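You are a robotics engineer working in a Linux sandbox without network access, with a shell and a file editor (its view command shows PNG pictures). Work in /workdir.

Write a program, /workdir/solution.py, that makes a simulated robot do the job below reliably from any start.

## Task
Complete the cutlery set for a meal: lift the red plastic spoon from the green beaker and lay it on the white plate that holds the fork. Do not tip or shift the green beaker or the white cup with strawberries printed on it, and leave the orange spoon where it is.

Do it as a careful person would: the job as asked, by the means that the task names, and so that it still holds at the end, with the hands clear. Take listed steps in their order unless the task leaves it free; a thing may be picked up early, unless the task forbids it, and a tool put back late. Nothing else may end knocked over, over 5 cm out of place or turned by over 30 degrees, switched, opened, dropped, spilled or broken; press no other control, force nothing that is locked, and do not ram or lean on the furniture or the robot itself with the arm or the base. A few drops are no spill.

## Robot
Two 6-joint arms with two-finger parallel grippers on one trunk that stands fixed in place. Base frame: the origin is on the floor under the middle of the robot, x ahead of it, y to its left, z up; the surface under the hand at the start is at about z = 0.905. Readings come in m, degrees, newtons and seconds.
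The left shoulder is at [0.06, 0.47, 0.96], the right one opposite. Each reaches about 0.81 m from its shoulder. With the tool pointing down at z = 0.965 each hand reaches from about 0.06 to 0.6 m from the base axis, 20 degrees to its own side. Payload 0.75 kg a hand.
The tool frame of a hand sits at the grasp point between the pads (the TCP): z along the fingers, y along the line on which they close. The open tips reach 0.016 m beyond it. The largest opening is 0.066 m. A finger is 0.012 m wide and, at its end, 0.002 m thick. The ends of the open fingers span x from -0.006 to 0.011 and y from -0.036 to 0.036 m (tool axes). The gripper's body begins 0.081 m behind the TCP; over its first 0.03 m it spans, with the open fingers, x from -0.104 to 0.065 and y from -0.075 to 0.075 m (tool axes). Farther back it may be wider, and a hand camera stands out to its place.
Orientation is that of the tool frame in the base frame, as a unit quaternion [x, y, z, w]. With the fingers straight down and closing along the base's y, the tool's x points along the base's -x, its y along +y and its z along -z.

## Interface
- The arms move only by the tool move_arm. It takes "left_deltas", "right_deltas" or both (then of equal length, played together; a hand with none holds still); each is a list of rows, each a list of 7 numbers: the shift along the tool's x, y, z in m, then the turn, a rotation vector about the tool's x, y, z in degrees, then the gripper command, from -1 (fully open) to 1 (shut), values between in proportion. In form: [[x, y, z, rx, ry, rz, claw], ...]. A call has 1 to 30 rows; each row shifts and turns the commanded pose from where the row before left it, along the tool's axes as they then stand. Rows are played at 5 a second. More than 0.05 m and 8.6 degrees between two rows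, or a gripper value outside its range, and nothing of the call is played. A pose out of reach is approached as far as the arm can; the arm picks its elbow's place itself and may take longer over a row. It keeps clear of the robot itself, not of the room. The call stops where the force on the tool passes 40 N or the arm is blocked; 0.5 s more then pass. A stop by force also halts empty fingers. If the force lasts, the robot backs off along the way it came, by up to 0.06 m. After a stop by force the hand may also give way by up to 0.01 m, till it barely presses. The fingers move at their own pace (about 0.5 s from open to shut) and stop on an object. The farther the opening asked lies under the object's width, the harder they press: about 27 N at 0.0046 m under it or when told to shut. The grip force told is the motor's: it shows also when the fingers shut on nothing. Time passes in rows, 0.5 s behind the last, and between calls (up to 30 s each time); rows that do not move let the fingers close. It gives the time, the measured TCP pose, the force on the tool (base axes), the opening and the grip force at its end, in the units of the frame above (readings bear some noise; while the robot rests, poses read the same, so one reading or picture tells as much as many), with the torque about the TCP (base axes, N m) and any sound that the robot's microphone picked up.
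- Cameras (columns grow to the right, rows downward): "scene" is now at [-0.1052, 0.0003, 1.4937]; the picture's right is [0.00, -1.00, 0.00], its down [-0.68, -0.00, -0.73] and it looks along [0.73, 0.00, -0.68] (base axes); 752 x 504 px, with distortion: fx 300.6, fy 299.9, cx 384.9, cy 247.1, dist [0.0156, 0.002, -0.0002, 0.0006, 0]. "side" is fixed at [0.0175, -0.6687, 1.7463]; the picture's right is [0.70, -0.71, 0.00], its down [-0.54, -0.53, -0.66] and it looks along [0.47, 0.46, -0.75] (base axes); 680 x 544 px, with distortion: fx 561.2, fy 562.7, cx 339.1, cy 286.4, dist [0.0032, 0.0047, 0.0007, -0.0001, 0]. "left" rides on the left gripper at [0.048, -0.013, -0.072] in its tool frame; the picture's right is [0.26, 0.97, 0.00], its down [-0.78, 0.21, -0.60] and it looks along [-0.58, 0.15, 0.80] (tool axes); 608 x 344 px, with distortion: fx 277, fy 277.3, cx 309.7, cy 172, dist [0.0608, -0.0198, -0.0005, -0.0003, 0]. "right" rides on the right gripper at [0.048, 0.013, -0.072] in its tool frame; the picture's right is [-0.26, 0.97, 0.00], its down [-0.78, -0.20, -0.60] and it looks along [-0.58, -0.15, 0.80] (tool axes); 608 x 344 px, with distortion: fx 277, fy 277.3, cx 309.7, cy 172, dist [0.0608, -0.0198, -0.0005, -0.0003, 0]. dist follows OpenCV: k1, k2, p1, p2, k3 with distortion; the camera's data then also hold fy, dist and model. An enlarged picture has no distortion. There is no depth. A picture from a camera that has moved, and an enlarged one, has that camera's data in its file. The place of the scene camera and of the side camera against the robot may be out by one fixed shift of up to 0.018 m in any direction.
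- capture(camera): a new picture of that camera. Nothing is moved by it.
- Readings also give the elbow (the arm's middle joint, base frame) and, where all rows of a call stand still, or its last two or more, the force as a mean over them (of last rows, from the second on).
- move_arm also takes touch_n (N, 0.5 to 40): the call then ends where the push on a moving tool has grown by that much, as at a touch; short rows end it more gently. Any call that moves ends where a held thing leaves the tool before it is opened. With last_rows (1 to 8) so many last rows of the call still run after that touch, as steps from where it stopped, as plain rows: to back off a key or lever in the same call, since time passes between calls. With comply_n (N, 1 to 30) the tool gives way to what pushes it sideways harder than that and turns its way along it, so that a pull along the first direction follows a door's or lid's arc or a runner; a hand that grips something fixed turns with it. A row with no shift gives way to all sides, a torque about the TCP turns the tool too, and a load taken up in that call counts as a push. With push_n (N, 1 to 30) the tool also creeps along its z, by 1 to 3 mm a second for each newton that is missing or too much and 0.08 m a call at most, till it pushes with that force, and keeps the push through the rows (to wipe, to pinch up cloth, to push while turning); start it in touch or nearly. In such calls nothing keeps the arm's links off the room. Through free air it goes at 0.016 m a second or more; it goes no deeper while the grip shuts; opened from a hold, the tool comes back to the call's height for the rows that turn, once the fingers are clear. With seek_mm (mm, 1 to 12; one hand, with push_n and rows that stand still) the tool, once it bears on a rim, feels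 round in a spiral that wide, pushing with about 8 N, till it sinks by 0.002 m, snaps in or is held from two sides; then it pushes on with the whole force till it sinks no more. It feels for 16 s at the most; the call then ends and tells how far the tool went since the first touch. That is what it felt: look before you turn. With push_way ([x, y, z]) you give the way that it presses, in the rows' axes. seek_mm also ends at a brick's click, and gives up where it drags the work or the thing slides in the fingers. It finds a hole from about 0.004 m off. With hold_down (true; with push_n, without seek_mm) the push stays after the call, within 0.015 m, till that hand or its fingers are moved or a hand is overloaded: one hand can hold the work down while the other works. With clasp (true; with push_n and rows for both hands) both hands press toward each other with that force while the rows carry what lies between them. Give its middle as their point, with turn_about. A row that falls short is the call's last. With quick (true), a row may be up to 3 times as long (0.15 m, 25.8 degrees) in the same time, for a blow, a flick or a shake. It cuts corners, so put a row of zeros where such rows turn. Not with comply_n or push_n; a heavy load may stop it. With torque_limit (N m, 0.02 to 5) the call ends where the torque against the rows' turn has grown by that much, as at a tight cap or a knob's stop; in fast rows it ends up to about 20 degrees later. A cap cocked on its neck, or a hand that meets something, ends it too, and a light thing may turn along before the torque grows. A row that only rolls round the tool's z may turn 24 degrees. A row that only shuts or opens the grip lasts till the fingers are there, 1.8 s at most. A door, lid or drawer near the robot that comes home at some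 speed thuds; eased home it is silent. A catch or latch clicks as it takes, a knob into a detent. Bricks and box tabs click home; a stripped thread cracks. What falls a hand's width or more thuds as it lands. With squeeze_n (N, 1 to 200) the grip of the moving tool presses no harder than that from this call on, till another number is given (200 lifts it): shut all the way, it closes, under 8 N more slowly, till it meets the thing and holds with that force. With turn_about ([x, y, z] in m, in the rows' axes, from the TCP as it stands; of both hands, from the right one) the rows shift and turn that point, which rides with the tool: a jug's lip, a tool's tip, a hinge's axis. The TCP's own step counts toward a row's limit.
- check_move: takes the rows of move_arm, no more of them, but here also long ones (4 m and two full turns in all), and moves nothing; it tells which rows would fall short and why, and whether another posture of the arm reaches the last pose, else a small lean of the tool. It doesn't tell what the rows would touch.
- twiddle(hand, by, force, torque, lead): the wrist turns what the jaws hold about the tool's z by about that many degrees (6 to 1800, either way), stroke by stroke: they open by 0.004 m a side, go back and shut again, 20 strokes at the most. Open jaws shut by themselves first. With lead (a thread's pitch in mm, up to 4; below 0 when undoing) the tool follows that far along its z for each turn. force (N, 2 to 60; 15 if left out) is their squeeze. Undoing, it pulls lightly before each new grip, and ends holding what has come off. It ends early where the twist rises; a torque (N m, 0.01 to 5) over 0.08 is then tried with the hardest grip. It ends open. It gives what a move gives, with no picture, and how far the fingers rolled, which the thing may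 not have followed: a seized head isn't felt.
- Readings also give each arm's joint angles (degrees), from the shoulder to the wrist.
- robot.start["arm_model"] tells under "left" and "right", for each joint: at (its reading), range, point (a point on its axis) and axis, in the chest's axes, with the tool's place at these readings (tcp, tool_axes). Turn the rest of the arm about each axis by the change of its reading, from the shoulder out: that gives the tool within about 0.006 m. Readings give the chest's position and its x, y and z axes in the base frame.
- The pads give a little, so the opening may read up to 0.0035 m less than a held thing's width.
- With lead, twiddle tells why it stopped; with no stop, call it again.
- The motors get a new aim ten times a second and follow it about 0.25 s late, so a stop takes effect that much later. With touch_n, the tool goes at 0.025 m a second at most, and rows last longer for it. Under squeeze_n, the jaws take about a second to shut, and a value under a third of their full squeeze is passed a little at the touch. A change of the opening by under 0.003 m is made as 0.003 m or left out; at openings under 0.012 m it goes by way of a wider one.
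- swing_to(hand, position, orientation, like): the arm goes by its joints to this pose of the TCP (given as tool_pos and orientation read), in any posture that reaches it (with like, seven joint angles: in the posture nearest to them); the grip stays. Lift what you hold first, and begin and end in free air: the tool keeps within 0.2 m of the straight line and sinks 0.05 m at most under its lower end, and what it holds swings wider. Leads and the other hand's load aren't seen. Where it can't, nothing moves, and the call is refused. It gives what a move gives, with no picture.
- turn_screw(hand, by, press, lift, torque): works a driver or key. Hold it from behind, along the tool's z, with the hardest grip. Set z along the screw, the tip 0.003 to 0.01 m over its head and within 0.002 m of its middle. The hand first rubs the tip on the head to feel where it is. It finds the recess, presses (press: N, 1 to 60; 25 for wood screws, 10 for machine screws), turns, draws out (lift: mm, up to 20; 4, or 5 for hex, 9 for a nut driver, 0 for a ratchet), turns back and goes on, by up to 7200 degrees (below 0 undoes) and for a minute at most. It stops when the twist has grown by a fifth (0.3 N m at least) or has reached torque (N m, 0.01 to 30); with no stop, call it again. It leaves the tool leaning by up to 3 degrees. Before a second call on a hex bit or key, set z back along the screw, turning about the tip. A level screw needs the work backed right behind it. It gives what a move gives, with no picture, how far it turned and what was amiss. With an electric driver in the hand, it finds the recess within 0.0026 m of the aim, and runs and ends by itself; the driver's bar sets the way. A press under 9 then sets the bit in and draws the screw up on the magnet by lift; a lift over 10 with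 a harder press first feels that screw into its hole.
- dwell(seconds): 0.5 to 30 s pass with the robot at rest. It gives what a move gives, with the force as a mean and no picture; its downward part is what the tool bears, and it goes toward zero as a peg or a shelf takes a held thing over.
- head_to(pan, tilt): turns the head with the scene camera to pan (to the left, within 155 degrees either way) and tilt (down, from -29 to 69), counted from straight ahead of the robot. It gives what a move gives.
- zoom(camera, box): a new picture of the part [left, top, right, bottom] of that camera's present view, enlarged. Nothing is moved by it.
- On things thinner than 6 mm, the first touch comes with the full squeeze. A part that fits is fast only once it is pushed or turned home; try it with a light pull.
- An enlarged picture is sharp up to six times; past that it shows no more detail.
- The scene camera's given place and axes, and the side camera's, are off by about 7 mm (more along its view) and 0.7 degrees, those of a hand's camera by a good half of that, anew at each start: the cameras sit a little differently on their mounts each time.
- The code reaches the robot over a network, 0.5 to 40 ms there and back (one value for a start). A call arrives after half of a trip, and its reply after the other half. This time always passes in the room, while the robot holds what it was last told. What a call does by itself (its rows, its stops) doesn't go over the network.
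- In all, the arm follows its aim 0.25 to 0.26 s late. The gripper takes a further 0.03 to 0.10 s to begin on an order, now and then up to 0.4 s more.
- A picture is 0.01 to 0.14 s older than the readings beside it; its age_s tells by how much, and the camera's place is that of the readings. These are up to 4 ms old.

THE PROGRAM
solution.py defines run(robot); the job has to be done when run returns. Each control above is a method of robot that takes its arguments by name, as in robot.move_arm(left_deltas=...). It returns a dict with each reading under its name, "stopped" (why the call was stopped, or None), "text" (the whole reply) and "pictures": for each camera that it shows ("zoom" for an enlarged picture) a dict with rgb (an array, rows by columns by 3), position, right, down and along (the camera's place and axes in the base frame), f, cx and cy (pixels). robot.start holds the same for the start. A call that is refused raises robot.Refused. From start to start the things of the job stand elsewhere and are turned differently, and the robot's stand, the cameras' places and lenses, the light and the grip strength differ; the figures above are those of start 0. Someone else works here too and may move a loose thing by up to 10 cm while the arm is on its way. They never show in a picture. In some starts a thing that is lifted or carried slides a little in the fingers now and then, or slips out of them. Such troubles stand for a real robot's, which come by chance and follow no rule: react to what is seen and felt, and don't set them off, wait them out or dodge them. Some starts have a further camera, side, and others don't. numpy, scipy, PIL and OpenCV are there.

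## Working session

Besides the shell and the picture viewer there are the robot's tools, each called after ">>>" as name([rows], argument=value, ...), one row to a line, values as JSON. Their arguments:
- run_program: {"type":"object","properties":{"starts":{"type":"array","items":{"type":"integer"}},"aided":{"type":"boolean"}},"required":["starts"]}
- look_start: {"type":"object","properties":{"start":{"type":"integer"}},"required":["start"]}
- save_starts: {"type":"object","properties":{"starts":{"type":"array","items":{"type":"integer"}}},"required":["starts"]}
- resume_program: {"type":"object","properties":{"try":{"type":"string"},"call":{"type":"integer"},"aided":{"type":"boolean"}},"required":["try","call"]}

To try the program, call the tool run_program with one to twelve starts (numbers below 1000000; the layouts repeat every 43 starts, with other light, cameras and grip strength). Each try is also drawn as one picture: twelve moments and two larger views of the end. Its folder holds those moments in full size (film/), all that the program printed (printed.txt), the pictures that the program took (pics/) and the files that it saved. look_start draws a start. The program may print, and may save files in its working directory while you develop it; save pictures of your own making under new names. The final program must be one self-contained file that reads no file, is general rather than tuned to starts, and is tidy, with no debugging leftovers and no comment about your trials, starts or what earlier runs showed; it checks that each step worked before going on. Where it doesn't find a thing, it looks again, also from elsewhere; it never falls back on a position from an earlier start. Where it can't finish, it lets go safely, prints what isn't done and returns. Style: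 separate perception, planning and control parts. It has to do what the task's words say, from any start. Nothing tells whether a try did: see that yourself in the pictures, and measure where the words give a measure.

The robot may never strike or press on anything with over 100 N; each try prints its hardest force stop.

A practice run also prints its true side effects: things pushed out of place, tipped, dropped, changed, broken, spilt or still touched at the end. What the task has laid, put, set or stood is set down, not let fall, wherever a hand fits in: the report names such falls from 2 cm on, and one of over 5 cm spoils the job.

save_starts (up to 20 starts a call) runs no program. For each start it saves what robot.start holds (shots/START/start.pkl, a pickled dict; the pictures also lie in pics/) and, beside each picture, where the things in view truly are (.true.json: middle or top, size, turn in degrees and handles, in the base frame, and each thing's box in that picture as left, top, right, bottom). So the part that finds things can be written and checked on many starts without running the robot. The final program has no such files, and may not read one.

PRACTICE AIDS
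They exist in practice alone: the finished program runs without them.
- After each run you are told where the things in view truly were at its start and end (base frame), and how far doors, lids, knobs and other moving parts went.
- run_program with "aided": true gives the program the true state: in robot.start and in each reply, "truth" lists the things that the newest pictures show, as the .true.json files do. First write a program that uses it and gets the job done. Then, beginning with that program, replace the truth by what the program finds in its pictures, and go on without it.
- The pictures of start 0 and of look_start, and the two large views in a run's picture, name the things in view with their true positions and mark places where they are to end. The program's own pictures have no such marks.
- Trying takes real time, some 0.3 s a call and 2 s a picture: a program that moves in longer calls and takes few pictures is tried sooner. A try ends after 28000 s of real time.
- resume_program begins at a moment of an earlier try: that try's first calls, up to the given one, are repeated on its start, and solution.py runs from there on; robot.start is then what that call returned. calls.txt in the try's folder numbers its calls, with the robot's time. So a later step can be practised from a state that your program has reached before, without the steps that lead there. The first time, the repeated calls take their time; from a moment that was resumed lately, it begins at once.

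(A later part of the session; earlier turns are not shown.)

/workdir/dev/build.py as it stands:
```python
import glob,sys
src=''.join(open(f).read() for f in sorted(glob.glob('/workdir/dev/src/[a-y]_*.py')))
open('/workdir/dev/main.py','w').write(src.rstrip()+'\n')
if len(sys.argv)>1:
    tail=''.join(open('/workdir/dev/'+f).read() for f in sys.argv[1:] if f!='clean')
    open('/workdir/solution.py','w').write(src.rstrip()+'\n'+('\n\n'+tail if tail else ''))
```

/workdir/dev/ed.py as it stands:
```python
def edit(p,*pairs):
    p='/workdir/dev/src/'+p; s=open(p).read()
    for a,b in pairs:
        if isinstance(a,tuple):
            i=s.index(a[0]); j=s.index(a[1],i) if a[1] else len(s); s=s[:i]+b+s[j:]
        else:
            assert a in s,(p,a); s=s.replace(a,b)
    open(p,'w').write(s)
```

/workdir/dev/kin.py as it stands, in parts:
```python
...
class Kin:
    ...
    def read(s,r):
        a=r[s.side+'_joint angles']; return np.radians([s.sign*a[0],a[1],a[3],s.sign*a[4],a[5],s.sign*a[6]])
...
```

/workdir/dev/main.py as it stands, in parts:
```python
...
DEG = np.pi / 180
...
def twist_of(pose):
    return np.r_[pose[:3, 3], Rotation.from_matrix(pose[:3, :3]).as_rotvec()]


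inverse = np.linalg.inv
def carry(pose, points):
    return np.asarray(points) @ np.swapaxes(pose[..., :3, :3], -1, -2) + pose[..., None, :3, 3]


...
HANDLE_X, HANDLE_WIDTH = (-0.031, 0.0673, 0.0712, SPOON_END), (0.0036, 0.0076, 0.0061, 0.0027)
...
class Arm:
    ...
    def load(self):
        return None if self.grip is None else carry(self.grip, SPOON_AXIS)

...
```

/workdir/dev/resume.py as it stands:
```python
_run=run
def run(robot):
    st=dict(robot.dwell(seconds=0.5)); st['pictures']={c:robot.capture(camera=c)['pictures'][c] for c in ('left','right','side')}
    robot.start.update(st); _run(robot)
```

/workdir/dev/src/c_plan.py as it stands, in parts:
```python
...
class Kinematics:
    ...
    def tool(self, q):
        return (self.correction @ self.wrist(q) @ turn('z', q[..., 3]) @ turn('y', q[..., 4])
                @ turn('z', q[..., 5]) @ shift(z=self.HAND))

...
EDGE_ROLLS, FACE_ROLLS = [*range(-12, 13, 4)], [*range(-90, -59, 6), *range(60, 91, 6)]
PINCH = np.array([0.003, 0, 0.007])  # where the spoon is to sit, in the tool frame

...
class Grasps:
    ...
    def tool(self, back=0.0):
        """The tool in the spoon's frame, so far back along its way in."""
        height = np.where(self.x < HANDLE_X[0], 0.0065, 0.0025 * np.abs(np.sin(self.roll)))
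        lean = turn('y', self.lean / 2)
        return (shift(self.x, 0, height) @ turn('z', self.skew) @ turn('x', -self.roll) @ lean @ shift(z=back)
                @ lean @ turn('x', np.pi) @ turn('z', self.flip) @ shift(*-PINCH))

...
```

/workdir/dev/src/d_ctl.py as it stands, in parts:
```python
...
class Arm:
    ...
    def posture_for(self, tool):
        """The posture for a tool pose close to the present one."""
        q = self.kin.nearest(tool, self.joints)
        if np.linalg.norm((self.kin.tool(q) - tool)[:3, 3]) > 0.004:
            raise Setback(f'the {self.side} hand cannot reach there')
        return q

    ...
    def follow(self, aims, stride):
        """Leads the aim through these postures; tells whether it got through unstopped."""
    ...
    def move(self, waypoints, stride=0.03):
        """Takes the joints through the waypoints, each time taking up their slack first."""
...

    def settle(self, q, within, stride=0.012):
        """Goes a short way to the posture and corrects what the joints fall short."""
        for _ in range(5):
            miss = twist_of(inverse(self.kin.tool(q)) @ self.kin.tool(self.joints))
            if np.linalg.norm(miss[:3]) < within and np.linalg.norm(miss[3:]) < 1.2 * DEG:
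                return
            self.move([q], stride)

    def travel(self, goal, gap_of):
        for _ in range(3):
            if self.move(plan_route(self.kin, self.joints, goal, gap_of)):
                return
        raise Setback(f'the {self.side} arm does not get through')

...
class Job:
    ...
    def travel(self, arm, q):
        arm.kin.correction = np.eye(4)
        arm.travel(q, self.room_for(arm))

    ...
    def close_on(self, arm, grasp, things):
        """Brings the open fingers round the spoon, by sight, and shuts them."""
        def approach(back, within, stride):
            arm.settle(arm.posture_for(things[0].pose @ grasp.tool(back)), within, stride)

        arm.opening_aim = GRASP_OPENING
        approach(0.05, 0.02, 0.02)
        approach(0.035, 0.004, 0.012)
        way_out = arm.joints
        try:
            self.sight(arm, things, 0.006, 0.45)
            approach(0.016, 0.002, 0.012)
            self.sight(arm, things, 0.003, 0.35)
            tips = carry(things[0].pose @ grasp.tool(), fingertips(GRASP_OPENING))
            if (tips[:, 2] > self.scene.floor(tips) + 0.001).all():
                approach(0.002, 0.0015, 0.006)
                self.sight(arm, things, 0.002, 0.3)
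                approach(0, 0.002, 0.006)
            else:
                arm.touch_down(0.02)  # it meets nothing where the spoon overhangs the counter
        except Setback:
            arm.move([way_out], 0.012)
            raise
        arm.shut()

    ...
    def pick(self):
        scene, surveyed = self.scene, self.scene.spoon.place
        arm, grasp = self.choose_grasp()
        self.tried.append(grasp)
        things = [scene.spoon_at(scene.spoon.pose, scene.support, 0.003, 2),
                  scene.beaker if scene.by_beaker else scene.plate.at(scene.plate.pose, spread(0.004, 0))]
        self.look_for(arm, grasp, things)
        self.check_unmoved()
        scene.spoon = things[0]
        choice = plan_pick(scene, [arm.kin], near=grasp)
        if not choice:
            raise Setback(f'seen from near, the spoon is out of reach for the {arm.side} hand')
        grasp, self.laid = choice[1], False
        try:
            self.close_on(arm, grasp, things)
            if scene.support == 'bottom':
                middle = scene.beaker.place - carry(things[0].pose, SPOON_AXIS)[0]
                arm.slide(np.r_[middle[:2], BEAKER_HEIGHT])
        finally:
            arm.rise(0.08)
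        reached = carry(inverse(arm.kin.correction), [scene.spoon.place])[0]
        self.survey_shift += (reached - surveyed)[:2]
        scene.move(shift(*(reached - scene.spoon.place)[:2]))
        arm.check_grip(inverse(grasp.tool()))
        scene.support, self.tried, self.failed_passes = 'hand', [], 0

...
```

```bash
cd /workdir && cat > /tmp/e1.py <<'EOF'
import sys; sys.path.insert(0,'dev')
from ed import edit
edit('c_plan.py',("PINCH = np.array([0.003, 0, 0.007])","PINCH = np.array([0.003, 0, 0.0055])"))
edit('d_ctl.py',
(("    def settle(self, q, within, stride=0.012):","    def travel(self, goal, gap_of):"),
'''    def is_at(self, q, within):
        miss = twist_of(inverse(self.kin.tool(q)) @ self.kin.tool(self.joints))
        return np.linalg.norm(miss[:3]) < within and np.linalg.norm(miss[3:]) < 1.2 * DEG

    def settle(self, q, within, stride=0.012):
        """Goes a short way to the posture and corrects what the joints fall short."""
        for _ in range(5):
            if self.is_at(q, within):
                return
            self.move([q], stride)

    def stand_at(self, q, within):
        """Settles, and eases the aim back into the joints' slack so that they do not creep on."""
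        for _ in range(3):
            self.settle(q, within, 0.006)
            self.follow([self.joints + (self.LEAD_GROWING + self.LEAD_SHRINKING) / 2], 0.012)
            if self.is_at(q, 1.25 * within):
                return

'''),
("                approach(0, 0.002, 0.006)\n","                arm.stand_at(arm.posture_for(things[0].pose @ grasp.tool()), 0.0016)\n"))
EOF
cp -r dev/src dev/src_v1; python3 /tmp/e1.py && python3 dev/build.py dbg.py resume.py && grep -n -A32 "def is_at" solution.py | head -36; cat dev/t4.py | head -30
```

```text
1214:    def is_at(self, q, within):
1215-        miss = twist_of(inverse(self.kin.tool(q)) @ self.kin.tool(self.joints))
1216-        return np.linalg.norm(miss[:3]) < within and np.linalg.norm(miss[3:]) < 1.2 * DEG
1217-
1218-    def settle(self, q, within, stride=0.012):
1219-        """Goes a short way to the posture and corrects what the joints fall short."""
1220-        for _ in range(5):
1221-            if self.is_at(q, within):
1222-                return
1223-            self.move([q], stride)
1224-
1225-    def stand_at(self, q, within):
1226-        """Settles, and eases the aim back into the joints' slack so that they do not creep on."""
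1227-        for _ in range(3):
1228-            self.settle(q, within, 0.006)
1229-            self.follow([self.joints + (self.LEAD_GROWING + self.LEAD_SHRINKING) / 2], 0.012)
1230-            if self.is_at(q, 1.25 * within):
1231-                return
1232-
1233-    def travel(self, goal, gap_of):
1234-        for _ in range(3):
1235-            if self.move(plan_route(self.kin, self.joints, goal, gap_of)):
1236-                return
1237-        raise Setback(f'the {self.side} arm does not get through')
1238-
1239-    def slide(self, way):
1240-        """Shifts the hand along a straight line, as well as the joints' ranges allow."""
1241-        stations = [shift(*(share * way)) @ self.tool for share in (0.3, 0.6, 1)]
1242-        self.move([self.kin.nearest(tool, self.joints) for tool in stations], 0.015)
1243-
1244-    def rise(self, height):
1245-        goal = self.kin.raised(self.joints, height)
1246-        for _ in range(4):
import sys; sys.path.insert(0,'dev')
from t2 import *
np.set_printoptions(precision=0)
def tscene(i):
    T=truth.load(i)[1]; s,b,c,p=truthings(T); p=p.at(shift(*p.place)@turn('z',(T['fork']['yaw']-90)*DEG))
    return Scene(p,carry(inverse(p.pose),[T['fork']['centre']])[0,1],b,c,s,'rim')
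K={s:Kinematics(s) for s in('left','right')}
def gs(g): return f"x{g.x*1000:4.0f} r{g.roll/DEG:4.0f} a{g.lean/DEG:4.0f} f{g.flip>1:d} s{g.skew/DEG:.0f}"
if __name__=='__main__':
  for i in map(int,sys.argv[1:]) if sys.argv[1:] else range(43):
    sc=tscene(i); t=time.time(); out=f'{i:2d} '
    k,g=plan_pick(sc,K.values()); T=sc.spoon.pose@g.tool(); q=k.solve(T); out+=f"{k.side[0]} {gs(g)} el{q[2]/DEG:3.0f} gap{arm_gap(sc,k,T,.04)*1000:3.0f} {time.time()-t:.0f}s"
    for n in range(3):
        grip=inverse(g.squared().tool())
        c,T=plan_lay(sc,k,grip,plate_spots(sc)); out+=f" lay{c:4.1f}"; o=K['left' if k.side=='right' else 'right']
        h,give,g=plan_hand_over(sc,k,grip,o,0) if c>3.5 else (np.inf,0,0)
        if c>3.5: out+=f" h{h:.1f}"
        if c<=h+1.5: out+=f" el{k.solve(T)[2]/DEG:.0f} yaw{yaw(T@grip):.0f} roll{np.degrees(np.arcsin((T@grip)[2,1])):.0f} at{((T@grip)[:2,3]-sc.plate.place[:2])*1000}"; break
        gap=box_distance(carry(grip@g.tool(),points_of(hand_boxes(o.side,.04))),hand_boxes(k.side,.012)); out+=f" >{o.side[0]} {gs(g)} gap{gap*1000:.0f} q{give/DEG} {o.solve(k.tool(give)@grip@g.tool())/DEG} at{(k.tool(give)@grip)[:3,3]*100}"; k=o
    print(out,f'{time.time()-t:.0f}s',flush=True)
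```

>>> resume_program(try="runs/027_start515", call=29, aided=true)

```text
start 515: the program ran to its end; ended at 346 s after 215 calls; force stops 0; side effects: none; picture: runs/035_start515/film.png
truly, at the start (base frame, m): baby spoon middle [0.532, -0.072, 0.993], turned 84.0 degrees; dinner plate middle [0.56, 0.15, 0.914], turned 90.0 degrees; green beaker middle [0.495, -0.068, 0.948], turned 84.0 degrees; strawberry print pot middle [0.526, -0.243, 0.955], turned -88.0 degrees; used green bowl middle [0.29, -0.86, 0.936], turned 130.0 degrees; fork middle [0.524, 0.198, 0.919], turned 89.0 degrees; batter jug middle [0.756, -0.65, 0.965], turned -100.0 degrees
truly, at the end (base frame, m): baby spoon middle [0.643, -0.092, 0.908], turned 101.0 degrees; dinner plate middle [0.56, 0.15, 0.914], turned 90.0 degrees; green beaker middle [0.495, -0.068, 0.948], turned 84.0 degrees; strawberry print pot middle [0.526, -0.243, 0.955], turned -88.0 degrees; baby spoon middle [0.498, -0.244, 0.977], turned -88.0 degrees; fork middle [0.524, 0.198, 0.919], turned 89.0 degrees; used green bowl middle [0.29, -0.86, 0.936], turned 130.0 degrees
truly, parts that move: inner bench cabinet drawer slides from 0 (shut) to 380 (open) mm: 0 at the start, 0 to 0 on the way, 0 at the end; thermometer power button slides from 0 (shut) to 3 (open) mm: -0 at the start, -0 to -0 on the way, -0 at the end
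Setback: no hand can reach the red spoon safely
Setback: no hand can reach the red spoon safely
Setback: no hand can reach the red spoon safely
Setback: the right hand does not hold the spoon
Setback: the right hand does not hold the spoon
Setback: the right hand does not hold the spoon
Setback: seen from near, the spoon is out of reach for the right hand
Setback: seen from near, the spoon is out of reach for the right hand
The right arm fell short: stopped in row 5 (right hand): the held thing left the tool; the commanded pose is now the measured one
Setback: the right hand does not hold the spoon
Not done: the red spoon has not been laid on the plate.
```

```bash
cd /workdir && d=$(ls -d runs/*_start515 | tail -1); echo $d; grep -v "fit" $d/notes.txt | cut -c1-170 | head -40
```

```text
runs/035_start515
[13 58s] survey floor spoon[619.5 -49.5 907.6] beaker[509.9 -65. ] cup[ 538.9 -239.1] plate[571.9 152.2]
[24 69s] survey floor spoon[619.7 -49.3 907.6] beaker[510. -65.] cup[ 542. -239.] plate[572.1 152.2]
[35 80s] survey floor spoon[619.8 -49.1 907.6] beaker[509.7 -65. ] cup[ 542. -239.] plate[572.2 152.2]
[42 82s] survey floor spoon[617.9 -78.2 907.6] beaker[509.9 -65. ] cup[ 542. -239.] plate[572.  152.2]
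[46 90s] TAKE right x50 roll0 lean-36 flip1 skew36 cam [-0.  -0.6  6. ]
[47 95s] settle r q[ 36.  52.  33. -14.  62.  24.] miss[-0.2  2.8 -0.1] lag[-0.2 -0.6 -0.7 -0.3 -0.2  0.1]
[48 96s] settle r q[ 35.  53.  34. -15.  61.  24.] miss[-0.3 -0.9 -3. ] lag[-0.1 -0.7 -0.1 -0.4 -0.3  0.6]
[50 97s] settle r q[ 36.  56.  32. -15.  59.  25.] miss[-0.2 -1.2 -0.4] lag[ 0.1 -0.5 -0.6  0.1 -0.7  0.2]
[54 100s] touch_down r True read z 0.9236 corrected [649.  -96.6 922.4]
[56 104s] STOP move_arm stopped in row 2 (right hand): the held thing left the tool; the commanded pose is now the measured one
[56 104s] shut r first 0.0173 3.7s opening 0.0 force 25.8
[58 107s] SETBACK in check_grip the right hand does not hold the spoon
[58 107s] check_grip r opening 0.0 none
[73 130s] survey floor spoon[602.6 -58.6 907.6] beaker[496.  -66.9] cup[ 524.8 -238.9] plate[558.  150.5]
[77 137s] TAKE right x50 roll0 lean-36 flip1 skew36 cam [-0.  -1.2  6. ]
[78 141s] settle r q[35. 48. 41. -7. 56.  8.] miss[-1.9  1.2 -1.7] lag[-0.2 -0.6 -0.6 -0.2 -0.6 -0.1]
[79 142s] settle r q[34. 50. 40. -7. 55.  8.] miss[ 0.2 -0.6 -0.3] lag[-0.1 -0.7 -0.2 -0.6 -1.1  0.4]
[82 144s] settle r q[34. 52. 39. -8. 54.  9.] miss[ 0.6 -0.4 -0. ] lag[ 0.1 -0.3 -1.4  0.3  0.3 -0. ]
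[87 148s] touch_down r True read z 0.9226 corrected [613.1 -68.2 920.3]
[89 153s] STOP move_arm stopped in row 2 (right hand): the held thing left the tool; the commanded pose is now the measured one
[89 153s] shut r first 0.016 3.9s opening 0.0 force 25.7
[91 155s] SETBACK in check_grip the right hand does not hold the spoon
[91 155s] check_grip r opening 0.0 none
[106 177s] survey floor spoon[595.6 -96.  907.5] beaker[487.9 -96. ] cup[ 518.8 -268.9] plate[550.4 121. ]
[110 182s] TAKE right x50 roll0 lean-36 flip1 skew36 cam [-0.  -1.2  6. ]
[112 187s] settle r q[31. 50. 38. -0. 59. -3.] miss[-0.3 -0.1 -7.8] lag[-0.2 -3.1 -0.6  0.  -0.4 -0.2]
[113 188s] settle r q[31. 49. 40. -0. 55. -3.] miss[ 0.4 -1.2  2.8] lag[-0.1 -2.8 -0.2  0.  -0.3 -0.2]
[116 191s] settle r q[32. 52. 40.  0. 53. -3.] miss[ 1.3 -0.4  0.4] lag[ 0.2 -0.3 -1.1  0.4 -0.1  0. ]
[121 195s] touch_down r True read z 0.9212 corrected [641.8 -98.9 921. ]
[123 199s] STOP move_arm stopped in row 2 (right hand): the held thing left the tool; the commanded pose is now the measured one
[123 199s] shut r first 0.0177 3.7s opening 0.0 force 25.7
[125 202s] SETBACK in check_grip the right hand does not hold the spoon
[125 202s] check_grip r opening 0.0 none
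[144 231s] survey floor spoon[ 616.4 -147.7  907.7] beaker[490.8 -98.4] cup[ 520.9 -272. ] plate[552.7 118.7]
[166 266s] survey floor spoon[ 609.6 -145.6  907.6] beaker[490.6 -98.4] cup[ 520.9 -272. ] plate[552.6 118.7]
[188 304s] survey floor spoon[ 610.1 -141.9  907.7] beaker[491.7 -98.4] cup[ 521.8 -271.9] plate[553.9 119. ]
[192 311s] TAKE right x30 roll0 lean-30 flip0 skew9 cam [-0.  -1.2  6. ]
[193 314s] settle r q[  34.   47.   42.   -8.   61. -159.] miss[ 1.4 -0.1 -1.5] lag[ 0.3 -0.5  0.3 -0.2 -0.3 -0.1]
[194 315s] settle r q[  35.   48.   43.   -8.   60. -159.] miss[-1.5  0.  -1.8] lag[ 0.1 -0.5  0.1 -0.1 -0.5  0.2]
[197 318s] settle r q[  35.   50.   42.  -10.   58. -158.] miss[-0.4 -0.7 -1.1] lag[ 0.2 -0.6  0.2 -0.2 -0.3  0.2]
```

```bash
cd /workdir; grep -v "fit" runs/035_start515/notes.txt | cut -c1-170 | tail -n +41 | head -20; grep -E "^\[(4[0-9]|5[0-3]|19[0-9]|20[0-9]) .*fit" runs/035_start515/notes.txt | cut -c1-120; grep -h -E "TAKE|shut|check_grip|survey floor|survey bottom|DROP|touch_down" runs/02[2345]_*/notes.txt | awk '/survey (floor|bottom)/{f=1;next} f&&/TAKE/{t=$3" "$4" "$5" "$6" "$7" "$8" "$9; n=1;next} n&&/touch_down/{td=$5" "$8} n&&/shut/{s=$6" -> "$9} n&&/check_grip/{print t" | td "td" | "s" | "$7" "$8" "$9; n=0; f=0; td=""}'
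```

```text
[201 321s] touch_down r True read z 0.9205 corrected [ 629.9 -142.6  921.4]
[203 326s] shut r first 0.0116 4.1s opening 10.5 force 31.5
[205 328s] check_grip r opening 10.5 pinch[23.3  1.1  3.8] roll-4 lean-35 skew1
[206 333s] STOP move_arm stopped in row 5 (right hand): the held thing left the tool; the commanded pose is now the measured one
[207 333s] SETBACK in check_grip the right hand does not hold the spoon
[207 333s] check_grip r opening 0.0 none
[211 346s] truth [0.643, -0.092, 0.908] 0
[211 346s] truth [0.498, -0.244, 0.977] 66
[211 346s] END
[44 90s]   fit01 r99 q [100.   0.] [65, 0] d [-1.1  5.8  0.4] [-1.4 -0.3 -1.2]
[49 96s]   fit02 r45 q [100.   0.] [78, 0] d [ 1.  -9.1  2.1] [0.8 0.4 0.1]
[51 97s]   fit03 r27 q [90.  0.] [105, 0] d [-0.3 -1.1  0.1] [0.1 0.1 0. ]
[190 311s]   fit18 r99 q [100.   0.] [142, 0] d [ 4.8 21.1 -2.6] [-4.2 -0.5  0.9]
[195 315s]   fit19 r45 q [94.  0.] [135, 0] d [ 0.3  4.6 -0.3] [ 0.5 -0.6  0.5]
[198 318s]   fit20 r27 q [85.  0.] [107, 0] d [ 0.2  1.1 -0.1] [0.1 0.  0.1]
[205 328s]   fit21 r40 q [76.] [29] d [ 0.5 -1.3 -4. ] [ 0.9  4.5 -0.6]
[205 328s]   fit22 r40 q [35.] [23] d [-0.7  0.2  0.4] [-0.3 -5.1  0.7]
[207 333s]   fit23 r40 q [0.] [27] d [-0. -0.  0.] [-0.  0. -0.]
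[207 333s]   fit24 r40 q [0.] [27] d [-0. -0.  0.] [-0.  0. -0.]
TAKE left x-52 roll0 lean-24 flip1 skew27 | td None 0.9370 | 0.0252 -> 24.4 | pinch[-63.4 0.1 7.
TAKE left x30 roll12 lean-36 flip1 skew0 | td  | 0.003 -> 2.3 | pinch[30. 0.5 0.
TAKE right x50 roll0 lean42 flip0 skew0 | td  | 0.014 -> 13.3 | pinch[52.6 0.3 0.3]
TAKE right x20 roll78 lean-12 flip1 skew0 | td  | 0.0033 -> 2.3 | pinch[19.9 0.6 0.
TAKE right x-52 roll0 lean-24 flip1 skew0 | td None 0.9238 | 0.0267 -> 24.8 | pinch[-53.3 0. 12.4]
TAKE right x50 roll0 lean42 flip0 skew0 | td  | 0.0138 -> 12.9 | pinch[51.8 -0.1 -2.2]
TAKE right x-40 roll0 lean-36 flip1 skew0 | td  | 0.0252 -> 24.4 | pinch[-43.1 0.3 4.4]
TAKE left x-52 roll0 lean6 flip1 skew9 | td None 0.9292 | 0.0252 -> 24.4 | pinch[-54.1 0.1 10.
TAKE right x20 roll-78 lean0 flip0 skew0 | td  | 0.0031 -> 2.4 | pinch[20.2 -0.2 -0.
TAKE left x50 roll0 lean36 flip0 skew-9 | td None 0.9399 | 0.0142 -> 13.2 | pinch[49. -0.4 2.1]
TAKE right x20 roll0 lean-42 flip0 skew0 | td  | 0.0118 -> 10.7 | pinch[18. 0.1 0.9]
TAKE left x50 roll0 lean24 flip0 skew0 | td  | 0.0144 -> 13.7 | pinch[52.9 -0.8 2.5]
TAKE left x50 roll78 lean-18 flip1 skew0 | td  | 0.0032 -> 2.3 | pinch[50.3 4.1 -0.5]
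TAKE right x50 roll0 lean42 flip0 skew0 | td  | 0.0138 -> 13.1 | pinch[51. 0.1 0.1]
TAKE right x50 roll0 lean42 flip0 skew0 | td  | 0.0139 -> 12.9 | pinch[50.8 0.1 -0.5]
TAKE right x12 roll-66 lean-6 flip1 skew0 | td  | 0.0031 -> 2.5 | pinch[13. -2.8 -0.4]
TAKE left x-52 roll0 lean36 flip0 skew9 | td None 0.9206 | 0.0252 -> 24.5 | pinch[-66.1 -0.3 7.
TAKE left x50 roll4 lean36 flip0 skew0 | td  | 0.0133 -> 12.5 | pinch[45. 0.3 -1.4]
TAKE right x20 roll-60 lean-24 flip1 skew0 | td  | 0.003 -> 2.3 | pinch[20.7 -3.9 -0.3]
TAKE right x50 roll0 lean36 flip1 skew0 | td None 0.8958 | 0.0029 -> 2.0 | pinch[50.8 -3.5 -0.4]
TAKE right x50 roll0 lean30 flip1 skew0 | td False 0.9046 | 0.011 -> 10.6 | pinch[56. 0.4 -4.8]
```

```bash
cd /workdir && cat > /tmp/e2.py <<'EOF'
import sys; sys.path.insert(0,'dev')
from ed import edit
edit('d_ctl.py',
("""        reached = carry(inverse(arm.kin.correction), [scene.spoon.place])[0]
""","""        # Only by the beaker is the spoon's place sure enough to tell the survey's error.
        reached = carry(inverse(arm.kin.correction), [scene.spoon.place])[0] if scene.by_beaker else surveyed
"""))
EOF
python3 /tmp/e2.py && python3 dev/build.py dbg.py && nproc && (seq 0 42 | OMP_NUM_THREADS=1 timeout 550 xargs -P $(nproc) -n 4 python3 dev/t4.py > /tmp/plans.txt 2>&1; sort -n /tmp/plans.txt | sed -E 's/ q\[.*at\[[^]]*\] lay/ lay/; s/ el[0-9]+ yaw.*//; s/ +/ /g' | cut -c1-100)
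```

```text
2
 0 r x 20 r 0 a -42 f0 s0 el 60 gap 9 2s lay inf h0.8 >l x 60 r 0 a 27 f0 s0 gap21 lay 0.2
 1 r x 50 r -78 a 0 f0 s0 el 84 gap 17 1s lay inf h0.9 >l x -12 r 0 a -27 f0 s0 gap29 lay 0.4
 2 l x 50 r 0 a 18 f0 s0 el 55 gap 46 2s lay 0.2
 3 l x 30 r 12 a -36 f1 s0 el 32 gap 17 3s lay 0.6
 4 r x 50 r 0 a 42 f0 s0 el 78 gap 44 3s lay inf h0.7 >l x -4 r 0 a -27 f0 s0 gap35 lay 0.4
 5 r x -40 r 0 a -54 f1 s6 el 49 gap 3 1s lay inf h0.2 >l x 60 r 0 a 18 f0 s0 gap40 lay 0.2
 6 r x 50 r -8 a 54 f0 s0 el 52 gap 21 2s lay inf h0.5 >l x 4 r 0 a -18 f0 s0 gap28 lay 0.4
 7 l x 50 r -4 a 30 f0 s0 el 54 gap 45 2s lay 0.2
 8 l x 20 r -78 a -6 f0 s0 el 72 gap 9 1s lay 3.8 h8.4
 9 r x 50 r 0 a 42 f0 s0 el100 gap 44 4s lay inf h0.7 >l x -4 r 0 a -27 f0 s0 gap35 lay 0.4
10 l x 58 r -12 a 42 f0 s0 el 45 gap 47 1s lay 0.3
11 r x 20 r 78 a -18 f1 s0 el 53 gap 9 1s lay inf h0.6 >l x 60 r 0 a 27 f0 s0 gap22 lay 0.2
12 r x 50 r -12 a 42 f0 s0 el 66 gap 15 2s lay inf h0.8 >l x -4 r 0 a -27 f0 s0 gap35 lay 0.4
13 r x 50 r 0 a 42 f0 s0 el 75 gap 44 2s lay inf h0.6 >l x -4 r 0 a -27 f0 s0 gap35 lay 0.4
14 l x -46 r 0 a -39 f1 s-6 el 37 gap 4 1s lay 0.7
15 r x 50 r 0 a 42 f0 s0 el 99 gap 22 4s lay inf h0.7 >l x -12 r 0 a -27 f0 s0 gap42 lay 0.4
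16 l x 58 r -8 a 42 f0 s0 el 46 gap 51 1s lay 0.3
17 r x 50 r -4 a 42 f0 s0 el103 gap 15 4s lay 6.1 h0.7 >l x -12 r 0 a -27 f0 s0 gap42 lay 0.3
18 l x 30 r 66 a 0 f1 s0 el 54 gap 20 3s lay 3.3
19 r x -40 r 0 a -54 f1 s12 el 47 gap 4 1s lay inf h0.4 >l x 60 r 0 a 27 f0 s0 gap56 lay 0.2
20 r x -40 r 0 a -54 f1 s0 el 53 gap 3 0s lay inf h1.9 >l x 60 r 5 a 36 f0 s0 gap76 lay 0.7
21 r x 50 r -78 a -12 f0 s0 el 59 gap 15 1s lay inf h1.2 >l x -12 r 0 a -27 f0 s0 gap20 lay 0.4
22 r x 50 r -78 a 0 f0 s0 el 91 gap 17 2s lay inf h0.9 >l x -12 r -5 a -18 f1 s0 gap23 lay 0.2
23 r x 20 r -78 a 0 f0 s0 el 59 gap 13 1s lay inf h1.1 >l x 60 r 0 a 27 f0 s0 gap17 lay 0.2
24 r x -40 r 0 a -51 f1 s0 el 51 gap 4 1s lay inf h0.1 >l x 60 r 5 a 18 f0 s0 gap33 lay 0.2
25 r x 50 r 0 a 36 f1 s0 el 78 gap 44 4s lay inf h1.3 >l x -12 r 0 a -27 f0 s0 gap29 lay 0.4
26 r x 50 r 0 a 42 f0 s0 el 75 gap 43 3s lay inf h1.2 >l x -12 r 0 a -27 f0 s0 gap42 lay 0.5
27 l x 50 r 12 a 42 f0 s0 el 52 gap 44 1s lay 0.4
28 l x 50 r -4 a 24 f0 s0 el 56 gap 45 1s lay 0.2
29 l x 40 r 78 a -18 f1 s0 el 80 gap 14 3s lay 3.2
30 r x 20 r 0 a -42 f0 s0 el 64 gap 9 4s lay inf h0.7 >l x 60 r 0 a 27 f0 s0 gap21 lay 0.2
31 r x -40 r 0 a -48 f1 s0 el 50 gap 4 1s lay 7.0 h0.2 >l x 60 r 0 a 18 f0 s0 gap25 lay 0.2
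32 r x 50 r 0 a 36 f1 s0 el 93 gap 44 4s lay inf h1.0 >l x -12 r 0 a -27 f0 s0 gap29 lay 0.4
33 r x 50 r -78 a 0 f0 s0 el 99 gap 17 3s lay inf h0.7 >l x -12 r 5 a -18 f1 s0 gap26 lay 0.2
34 r x 20 r -66 a -6 f0 s0 el 54 gap 12 1s lay inf h0.6 >l x 60 r 0 a 27 f0 s0 gap20 lay 0.2
35 l x 40 r 0 a 30 f0 s0 el 56 gap 35 2s lay 0.2
36 r x 50 r 0 a 42 f0 s0 el 76 gap 24 1s lay inf h0.6 >l x -12 r 0 a -27 f0 s0 gap42 lay 0.4
37 l x 50 r 4 a 36 f0 s0 el 51 gap 44 1s lay 0.2
38 r x 20 r -60 a -18 f1 s0 el 50 gap 11 1s lay inf h0.6 >l x 60 r 0 a 27 f0 s0 gap22 lay 0.2
39 l x 50 r -4 a 18 f0 s0 el 55 gap 47 1s lay 0.2
40 l x 50 r 78 a 18 f0 s0 el 84 gap 14 3s lay 2.8
41 r x 30 r -72 a -36 f1 s0 el 89 gap 5 1s lay inf h0.9 >l x 60 r 0 a 18 f0 s0 gap18 lay 0.2
42 r x 20 r 0 a -42 f0 s0 el 50 gap 9 2s lay inf h0.6 >l x 60 r 0 a 27 f0 s0 gap21 lay 0.2
```

```bash
cd /workdir && cat > /tmp/e3.py <<'EOF'
import sys; sys.path.insert(0,'dev')
from ed import edit
edit('c_plan.py',("PINCH = np.array([0.003, 0, 0.0055])","PINCH = np.array([0.003, 0, 0.007])"),
("""        height = np.where(self.x < HANDLE_X[0], 0.0065, 0.0025 * np.abs(np.sin(self.roll)))
""","""        # The handle's thin edges are taken deep: the very fingertips would squeeze them out.
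        height = np.where(self.x < HANDLE_X[0], 0.0065, -0.0015 + 0.004 * np.abs(np.sin(self.roll)))
"""))
EOF
python3 /tmp/e3.py && python3 dev/build.py dbg.py && cat > dev/t43.py <<'EOF'
import sys,glob,pickle,re,numpy as np
np.set_printoptions(suppress=True,precision=1,linewidth=200)
CR=[];PZ=[]
for d in sorted(sum((glob.glob(a) for a in sys.argv[1:]),[])):
    s,L=pickle.load(open(d+'/log.pkl','rb')); N=open(d+'/notes.txt').read().split('\n'); takes=[]
    for i,l in enumerate(N):
        if ' TAKE ' in l:
            nxt=[m for m in N[i+1:] if 'check_grip' in m or ' TAKE ' in m or ' shut ' in m]
            if len(nxt)>1 and ' shut ' in nxt[0] and 'check_grip' in nxt[1]: takes.append((l,nxt[1]))
    out=d[5:]
    for i,(t,c) in zip([i for i,(n,k,r) in enumerate(L) if k.get('squeeze_n')==4],takes):
        side='left' if 'left_deltas' in L[i][1] else 'right'
        prev=[r for n,k,r in L[:i] if n=='move_arm'][-1]
        cr=(np.array(L[i][2][side+'_tool_pos'])-prev[side+'_tool_pos'])*1000; CR.append(cr)
        m=re.search(r'pinch\[(.*?)\]',c); p=np.array(m.group(1).split(),float) if m else np.full(3,np.nan)
        x,r,l=map(int,re.search(r'x(-?\d+) roll(-?\d+) lean(-?\d+)',t).groups())
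        if x>-31 and abs(r)<30: PZ.append(p[2])
        last=max(j for j in range(i) if L[j][0]=='capture')
        out+=f" | {side[0]} x{x} r{r} a{l} moves{i-last-1} creep {np.linalg.norm(cr):.1f}/{cr[2]:.1f} z {p[2]}"
    print(out)
print('creep norm pct',np.percentile(np.linalg.norm(CR,axis=1),[50,75,90,100]),'edge pinch z',np.nanpercentile(PZ,[0,25,50,75,100]))
EOF
```

```text
(no output)
```

>>> run_program(starts=[558,601,546,528,532,553,555,521])

```text
start 558: the program ran to its end; ended at 114 s after 82 calls; force stops 0; side effects: none; picture: runs/036_start558/film.png
truly, at the start (base frame, m): baby spoon middle [0.532, -0.072, 0.993], turned 84.0 degrees; dinner plate middle [0.56, 0.15, 0.914], turned 90.0 degrees; green beaker middle [0.495, -0.068, 0.948], turned 84.0 degrees; strawberry print pot middle [0.526, -0.243, 0.955], turned -88.0 degrees; used green bowl middle [0.29, -0.86, 0.936], turned 130.0 degrees; fork middle [0.524, 0.198, 0.919], turned 89.0 degrees; batter jug middle [0.757, -0.65, 0.965], turned -100.0 degrees
truly, at the end (base frame, m): baby spoon middle [0.564, 0.132, 0.913], turned -88.0 degrees; dinner plate middle [0.56, 0.15, 0.914], turned 90.0 degrees; green beaker middle [0.495, -0.068, 0.948], turned 84.0 degrees; strawberry print pot middle [0.526, -0.243, 0.955], turned -88.0 degrees; baby spoon middle [0.498, -0.244, 0.977], turned -88.0 degrees; fork middle [0.524, 0.198, 0.919], turned 89.0 degrees; used green bowl middle [0.29, -0.86, 0.936], turned 130.0 degrees
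truly, parts that move: inner bench cabinet drawer slides from 0 (shut) to 380 (open) mm: 0 at the start, 0 to 0 on the way, 0 at the end; thermometer power button slides from 0 (shut) to 3 (open) mm: -0 at the start, -0 to -0 on the way, -0 at the end; top end bench drawer slides from 0 (shut) to 380 (open) mm: 0 at the start, 0 to 0 on the way, 0 at the end; dial turns from 0 (shut) to 355 (open) degrees: 0 at the start, 0 to 0 on the way, 0 at the end
The red spoon lies on the plate.

start 601: the program ran to its end; ended at 107 s after 75 calls; force stops 0; side effects: none; picture: runs/036_start601/film.png
truly, at the start (base frame, m): baby spoon middle [0.532, -0.072, 0.993], turned 84.0 degrees; dinner plate middle [0.56, 0.15, 0.914], turned 90.0 degrees; green beaker middle [0.495, -0.068, 0.948], turned 84.0 degrees; strawberry print pot middle [0.526, -0.243, 0.955], turned -88.0 degrees; baby spoon middle [0.498, -0.244, 0.977], turned -88.0 degrees; fork middle [0.524, 0.198, 0.919], turned 89.0 degrees
truly, at the end (base frame, m): baby spoon middle [0.557, 0.136, 0.913], turned -92.0 degrees; dinner plate middle [0.56, 0.15, 0.914], turned 90.0 degrees; green beaker middle [0.495, -0.068, 0.948], turned 84.0 degrees; strawberry print pot middle [0.526, -0.243, 0.955], turned -88.0 degrees; baby spoon middle [0.498, -0.244, 0.977], turned -88.0 degrees; fork middle [0.524, 0.198, 0.919], turned 89.0 degrees; used green bowl middle [0.29, -0.86, 0.936], turned 130.0 degrees
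truly, parts that move: inner bench cabinet drawer slides from 0 (shut) to 380 (open) mm: 0 at the start, 0 to 0 on the way, 0 at the end; thermometer power button slides from 0 (shut) to 3 (open) mm: -0 at the start, -0 to -0 on the way, -0 at the end; top end bench drawer slides from 0 (shut) to 380 (open) mm: 0 at the start, 0 to 0 on the way, 0 at the end; dial turns from 0 (shut) to 355 (open) degrees: 0 at the start, 0 to 0 on the way, 0 at the end
The red spoon lies on the plate.

start 546: the program ran to its end; ended at 69 s after 53 calls; force stops 0; side effects: none; picture: runs/036_start546/film.png
truly, at the start (base frame, m): baby spoon middle [0.486, -0.013, 0.993], turned 153.0 degrees; dinner plate middle [0.56, 0.2, 0.914], turned 90.0 degrees; green beaker middle [0.469, -0.046, 0.948], turned 153.0 degrees; strawberry print pot middle [0.587, -0.315, 0.955], turned -138.0 degrees; used green bowl middle [0.29, -0.81, 0.936], turned 130.0 degrees; fork middle [0.524, 0.248, 0.919], turned 89.0 degrees; batter jug middle [0.756, -0.6, 0.965], turned -100.0 degrees; measuring jug middle [0.742, -0.82, 0.975], turned 150.0 degrees; baby spoon middle [0.568, -0.294, 0.977], turned -138.0 degrees
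truly, at the end (base frame, m): baby spoon middle [0.566, 0.188, 0.913], turned -86.0 degrees; dinner plate middle [0.56, 0.2, 0.914], turned 90.0 degrees; green beaker middle [0.469, -0.046, 0.948], turned 153.0 degrees; strawberry print pot middle [0.587, -0.315, 0.955], turned -138.0 degrees; baby spoon middle [0.568, -0.294, 0.977], turned -138.0 degrees; fork middle [0.524, 0.248, 0.919], turned 89.0 degrees; used green bowl middle [0.29, -0.81, 0.936], turned 130.0 degrees
truly, parts that move: thermometer power button slides from 0 (shut) to 3 (open) mm: -0 at the start, -0 to -0 on the way, -0 at the end; top end bench drawer slides from 0 (shut) to 380 (open) mm: 0 at the start, 0 to 0 on the way, 0 at the end; dial turns from 0 (shut) to 355 (open) degrees: 0 at the start, 0 to 0 on the way, 0 at the end
The red spoon lies on the plate.

start 528: the program ran to its end; ended at 118 s after 80 calls; force stops 0; side effects: none; picture: runs/036_start528/film.png
truly, at the start (base frame, m): baby spoon middle [0.584, -0.03, 0.993], turned -55.0 degrees; dinner plate middle [0.61, 0.2, 0.914], turned 90.0 degrees; green beaker middle [0.614, -0.009, 0.948], turned -55.0 degrees; strawberry print pot middle [0.627, -0.149, 0.955], turned -124.0 degrees; fork middle [0.574, 0.248, 0.919], turned 89.0 degrees; baby spoon middle [0.604, -0.133, 0.977], turned -124.0 degrees
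truly, at the end (base frame, m): baby spoon middle [0.619, 0.178, 0.914], turned 88.0 degrees; dinner plate middle [0.61, 0.2, 0.914], turned 90.0 degrees; green beaker middle [0.614, -0.009, 0.948], turned -55.0 degrees; strawberry print pot middle [0.627, -0.149, 0.955], turned -124.0 degrees; used green bowl middle [0.34, -0.81, 0.936], turned 130.0 degrees; dishwasher power button middle [0.212, -0.69, 0.771], slid to -0.0 (shut 0.0, open 0.002); fork middle [0.574, 0.248, 0.919], turned 89.0 degrees; dishwasher program dial middle [0.152, -0.681, 0.777], turned to 0.0 degrees (shut 0.0, open 240.0)
truly, parts that move: dishwasher power button slides from 0 (shut) to 2 (open) mm: -0 at the start, -0 to -0 on the way, -0 at the end; dishwasher program dial turns from 0 (shut) to 240 (open) degrees: 0 at the start, 0 to 0 on the way, 0 at the end; inner bench cabinet drawer slides from 0 (shut) to 380 (open) mm: 0 at the start, 0 to 0 on the way, 0 at the end; thermometer power button slides from 0 (shut) to 3 (open) mm: -0 at the start, -0 to -0 on the way, -0 at the end; top end bench drawer slides from 0 (shut) to 380 (open) mm: 0 at the start, 0 to 0 on the way, 0 at the end; dial turns from 0 (shut) to 355 (open) degrees: 0 at the start, 0 to 0 on the way, 0 at the end
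The red spoon lies on the plate.

start 532: the program ran to its end; ended at 72 s after 64 calls; force stops 0; side effects: none; picture: runs/036_start532/film.png
truly, at the start (base frame, m): baby spoon middle [0.57, -0.065, 0.993], turned -123.0 degrees; dinner plate middle [0.56, 0.15, 0.914], turned 90.0 degrees; green beaker middle [0.601, -0.086, 0.948], turned -123.0 degrees; strawberry print pot middle [0.603, -0.34, 0.955], turned -118.0 degrees; fork middle [0.524, 0.198, 0.919], turned 89.0 degrees; baby spoon middle [0.578, -0.327, 0.977], turned -118.0 degrees
truly, at the end (base frame, m): baby spoon middle [0.555, 0.121, 0.914], turned -93.0 degrees; dinner plate middle [0.56, 0.15, 0.914], turned 90.0 degrees; green beaker middle [0.601, -0.086, 0.948], turned -123.0 degrees; strawberry print pot middle [0.603, -0.34, 0.955], turned -118.0 degrees; baby spoon middle [0.578, -0.327, 0.977], turned -118.0 degrees; fork middle [0.524, 0.198, 0.919], turned 89.0 degrees; used green bowl middle [0.29, -0.86, 0.936], turned 130.0 degrees
truly, parts that move: thermometer power button slides from 0 (shut) to 3 (open) mm: -0 at the start, -0 to -0 on the way, -0 at the end; top end bench drawer slides from 0 (shut) to 380 (open) mm: 0 at the start, 0 to 0 on the way, 0 at the end; dial turns from 0 (shut) to 355 (open) degrees: 0 at the start, 0 to 0 on the way, 0 at the end
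The red spoon lies on the plate.

start 553: the program ran to its end; ended at 55 s after 47 calls; force stops 0; side effects: none; picture: runs/036_start553/film.png
truly, at the start (base frame, m): baby spoon middle [0.516, -0.035, 0.993], turned -167.0 degrees; dinner plate middle [0.56, 0.2, 0.914], turned 90.0 degrees; green beaker middle [0.525, -0.071, 0.948], turned -167.0 degrees; strawberry print pot middle [0.593, -0.191, 0.955], turned 168.0 degrees; used green bowl middle [0.29, -0.81, 0.936], turned 130.0 degrees; fork middle [0.524, 0.248, 0.919], turned 89.0 degrees; batter jug middle [0.757, -0.6, 0.965], turned -100.0 degrees; measuring jug middle [0.743, -0.82, 0.975], turned 150.0 degrees
truly, at the end (base frame, m): baby spoon middle [0.555, 0.188, 0.913], turned -88.0 degrees; dinner plate middle [0.56, 0.2, 0.914], turned 90.0 degrees; green beaker middle [0.525, -0.071, 0.948], turned -167.0 degrees; strawberry print pot middle [0.593, -0.191, 0.955], turned 168.0 degrees; used green bowl middle [0.29, -0.81, 0.936], turned 130.0 degrees; fork middle [0.524, 0.248, 0.919], turned 89.0 degrees
truly, parts that move: thermometer power button slides from 0 (shut) to 3 (open) mm: -0 at the start, -0 to -0 on the way, -0 at the end; top end bench drawer slides from 0 (shut) to 380 (open) mm: 0 at the start, 0 to 0 on the way, 0 at the end; dial turns from 0 (shut) to 355 (open) degrees: 0 at the start, 0 to 0 on the way, 0 at the end
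The red spoon lies on the plate.

start 555: the program ran to its end; ended at 65 s after 59 calls; force stops 0; side effects: none; picture: runs/036_start555/film.png
truly, at the start (base frame, m): baby spoon middle [0.432, -0.009, 0.993], turned -105.0 degrees; dinner plate middle [0.56, 0.2, 0.914], turned 90.0 degrees; green beaker middle [0.468, -0.019, 0.948], turned -105.0 degrees; strawberry print pot middle [0.608, -0.297, 0.955], turned -23.0 degrees; used green bowl middle [0.29, -0.81, 0.936], turned 130.0 degrees; fork middle [0.524, 0.248, 0.919], turned 89.0 degrees; used side plate middle [0.04, -0.85, 0.914], turned 130.0 degrees; batter jug middle [0.757, -0.6, 0.965], turned -100.0 degrees; measuring jug middle [0.743, -0.82, 0.975], turned 150.0 degrees; baby spoon middle [0.597, -0.323, 0.977], turned -23.0 degrees
truly, at the end (base frame, m): baby spoon middle [0.573, 0.199, 0.914], turned -82.0 degrees; dinner plate middle [0.56, 0.2, 0.914], turned 90.0 degrees; green beaker middle [0.468, -0.019, 0.948], turned -105.0 degrees; strawberry print pot middle [0.608, -0.297, 0.955], turned -23.0 degrees; fork middle [0.524, 0.248, 0.919], turned 89.0 degrees; used green bowl middle [0.29, -0.81, 0.936], turned 130.0 degrees; baby spoon middle [0.597, -0.323, 0.977], turned -23.0 degrees; dishwasher power button middle [0.162, -0.69, 0.771], slid to -0.0 (shut 0.0, open 0.002)
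truly, parts that move: dishwasher power button slides from 0 (shut) to 2 (open) mm: -0 at the start, -0 to -0 on the way, -0 at the end; thermometer power button slides from 0 (shut) to 3 (open) mm: -0 at the start, -0 to -0 on the way, -0 at the end; top end bench drawer slides from 0 (shut) to 380 (open) mm: 0 at the start, 0 to 0 on the way, 0 at the end; dial turns from 0 (shut) to 355 (open) degrees: 0 at the start, 0 to 0 on the way, 0 at the end
The red spoon lies on the plate.

start 521: the program ran to its end; ended at 100 s after 71 calls; force stops 0; side effects: none; picture: runs/036_start521/film.png
truly, at the start (base frame, m): baby spoon middle [0.615, -0.046, 0.993], turned 86.0 degrees; dinner plate middle [0.56, 0.15, 0.914], turned 90.0 degrees; green beaker middle [0.578, -0.043, 0.948], turned 86.0 degrees; strawberry print pot middle [0.474, -0.217, 0.955], turned -42.0 degrees; baby spoon middle [0.455, -0.238, 0.977], turned -42.0 degrees; fork middle [0.524, 0.198, 0.919], turned 89.0 degrees
truly, at the end (base frame, m): baby spoon middle [0.558, 0.135, 0.913], turned -91.0 degrees; dinner plate middle [0.56, 0.15, 0.914], turned 90.0 degrees; green beaker middle [0.578, -0.043, 0.948], turned 87.0 degrees; strawberry print pot middle [0.474, -0.217, 0.955], turned -42.0 degrees; baby spoon middle [0.455, -0.238, 0.977], turned -42.0 degrees; fork middle [0.524, 0.198, 0.919], turned 89.0 degrees; used green bowl middle [0.29, -0.86, 0.936], turned 130.0 degrees
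truly, parts that move: thermometer power button slides from 0 (shut) to 3 (open) mm: -0 at the start, -0 to -0 on the way, -0 at the end; dial turns from 0 (shut) to 355 (open) degrees: 0 at the start, 0 to 0 on the way, 0 at the end; top end bench drawer slides from 0 (shut) to 380 (open) mm: 0 at the start, 0 to 0 on the way, 0 at the end
The red spoon lies on the plate.
```

```bash
cd /workdir && r=$(ls -d runs/*_start558 | tail -1 | cut -c1-8); OMP_NUM_THREADS=1 python3 dev/t43.py "${r}_*"
```

```text
036_start521 | r x20 r-60 a-24 moves2 creep 0.5/-0.3 z -0.3 | l x60 r5 a18 moves3 creep 0.8/-0.6 z -1.0
036_start528 | r x50 r-12 a42 moves3 creep 0.4/-0.1 z -1.4 | l x-4 r0 a-27 moves3 creep 0.3/0.2 z -1.7
036_start532 | l x58 r-8 a42 moves15 creep 1.2/0.9 z 1.6
036_start546 | l x50 r12 a42 moves4 creep 4.6/-4.3 z -2.4
036_start553 | l x50 r4 a36 moves2 creep 0.6/0.4 z -1.8
036_start555 | l x50 r-4 a18 moves6 creep 0.3/0.2 z -2.0
036_start558 | r x30 r-4 a-42 moves4 creep 2.7/2.7 z -0.0 | l x60 r0 a36 moves3 creep 0.6/-0.4 z -1.1
036_start601 | r x30 r-4 a-42 moves6 creep 1.4/-1.0 z -3.2 | l x60 r0 a36 moves1 creep 1.1/-1.0 z -1.3
creep norm pct [0.7 1.3 2.6 4.6] edge pinch z [-3.2 -1.9 -1.4 -1.1  1.6]
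```

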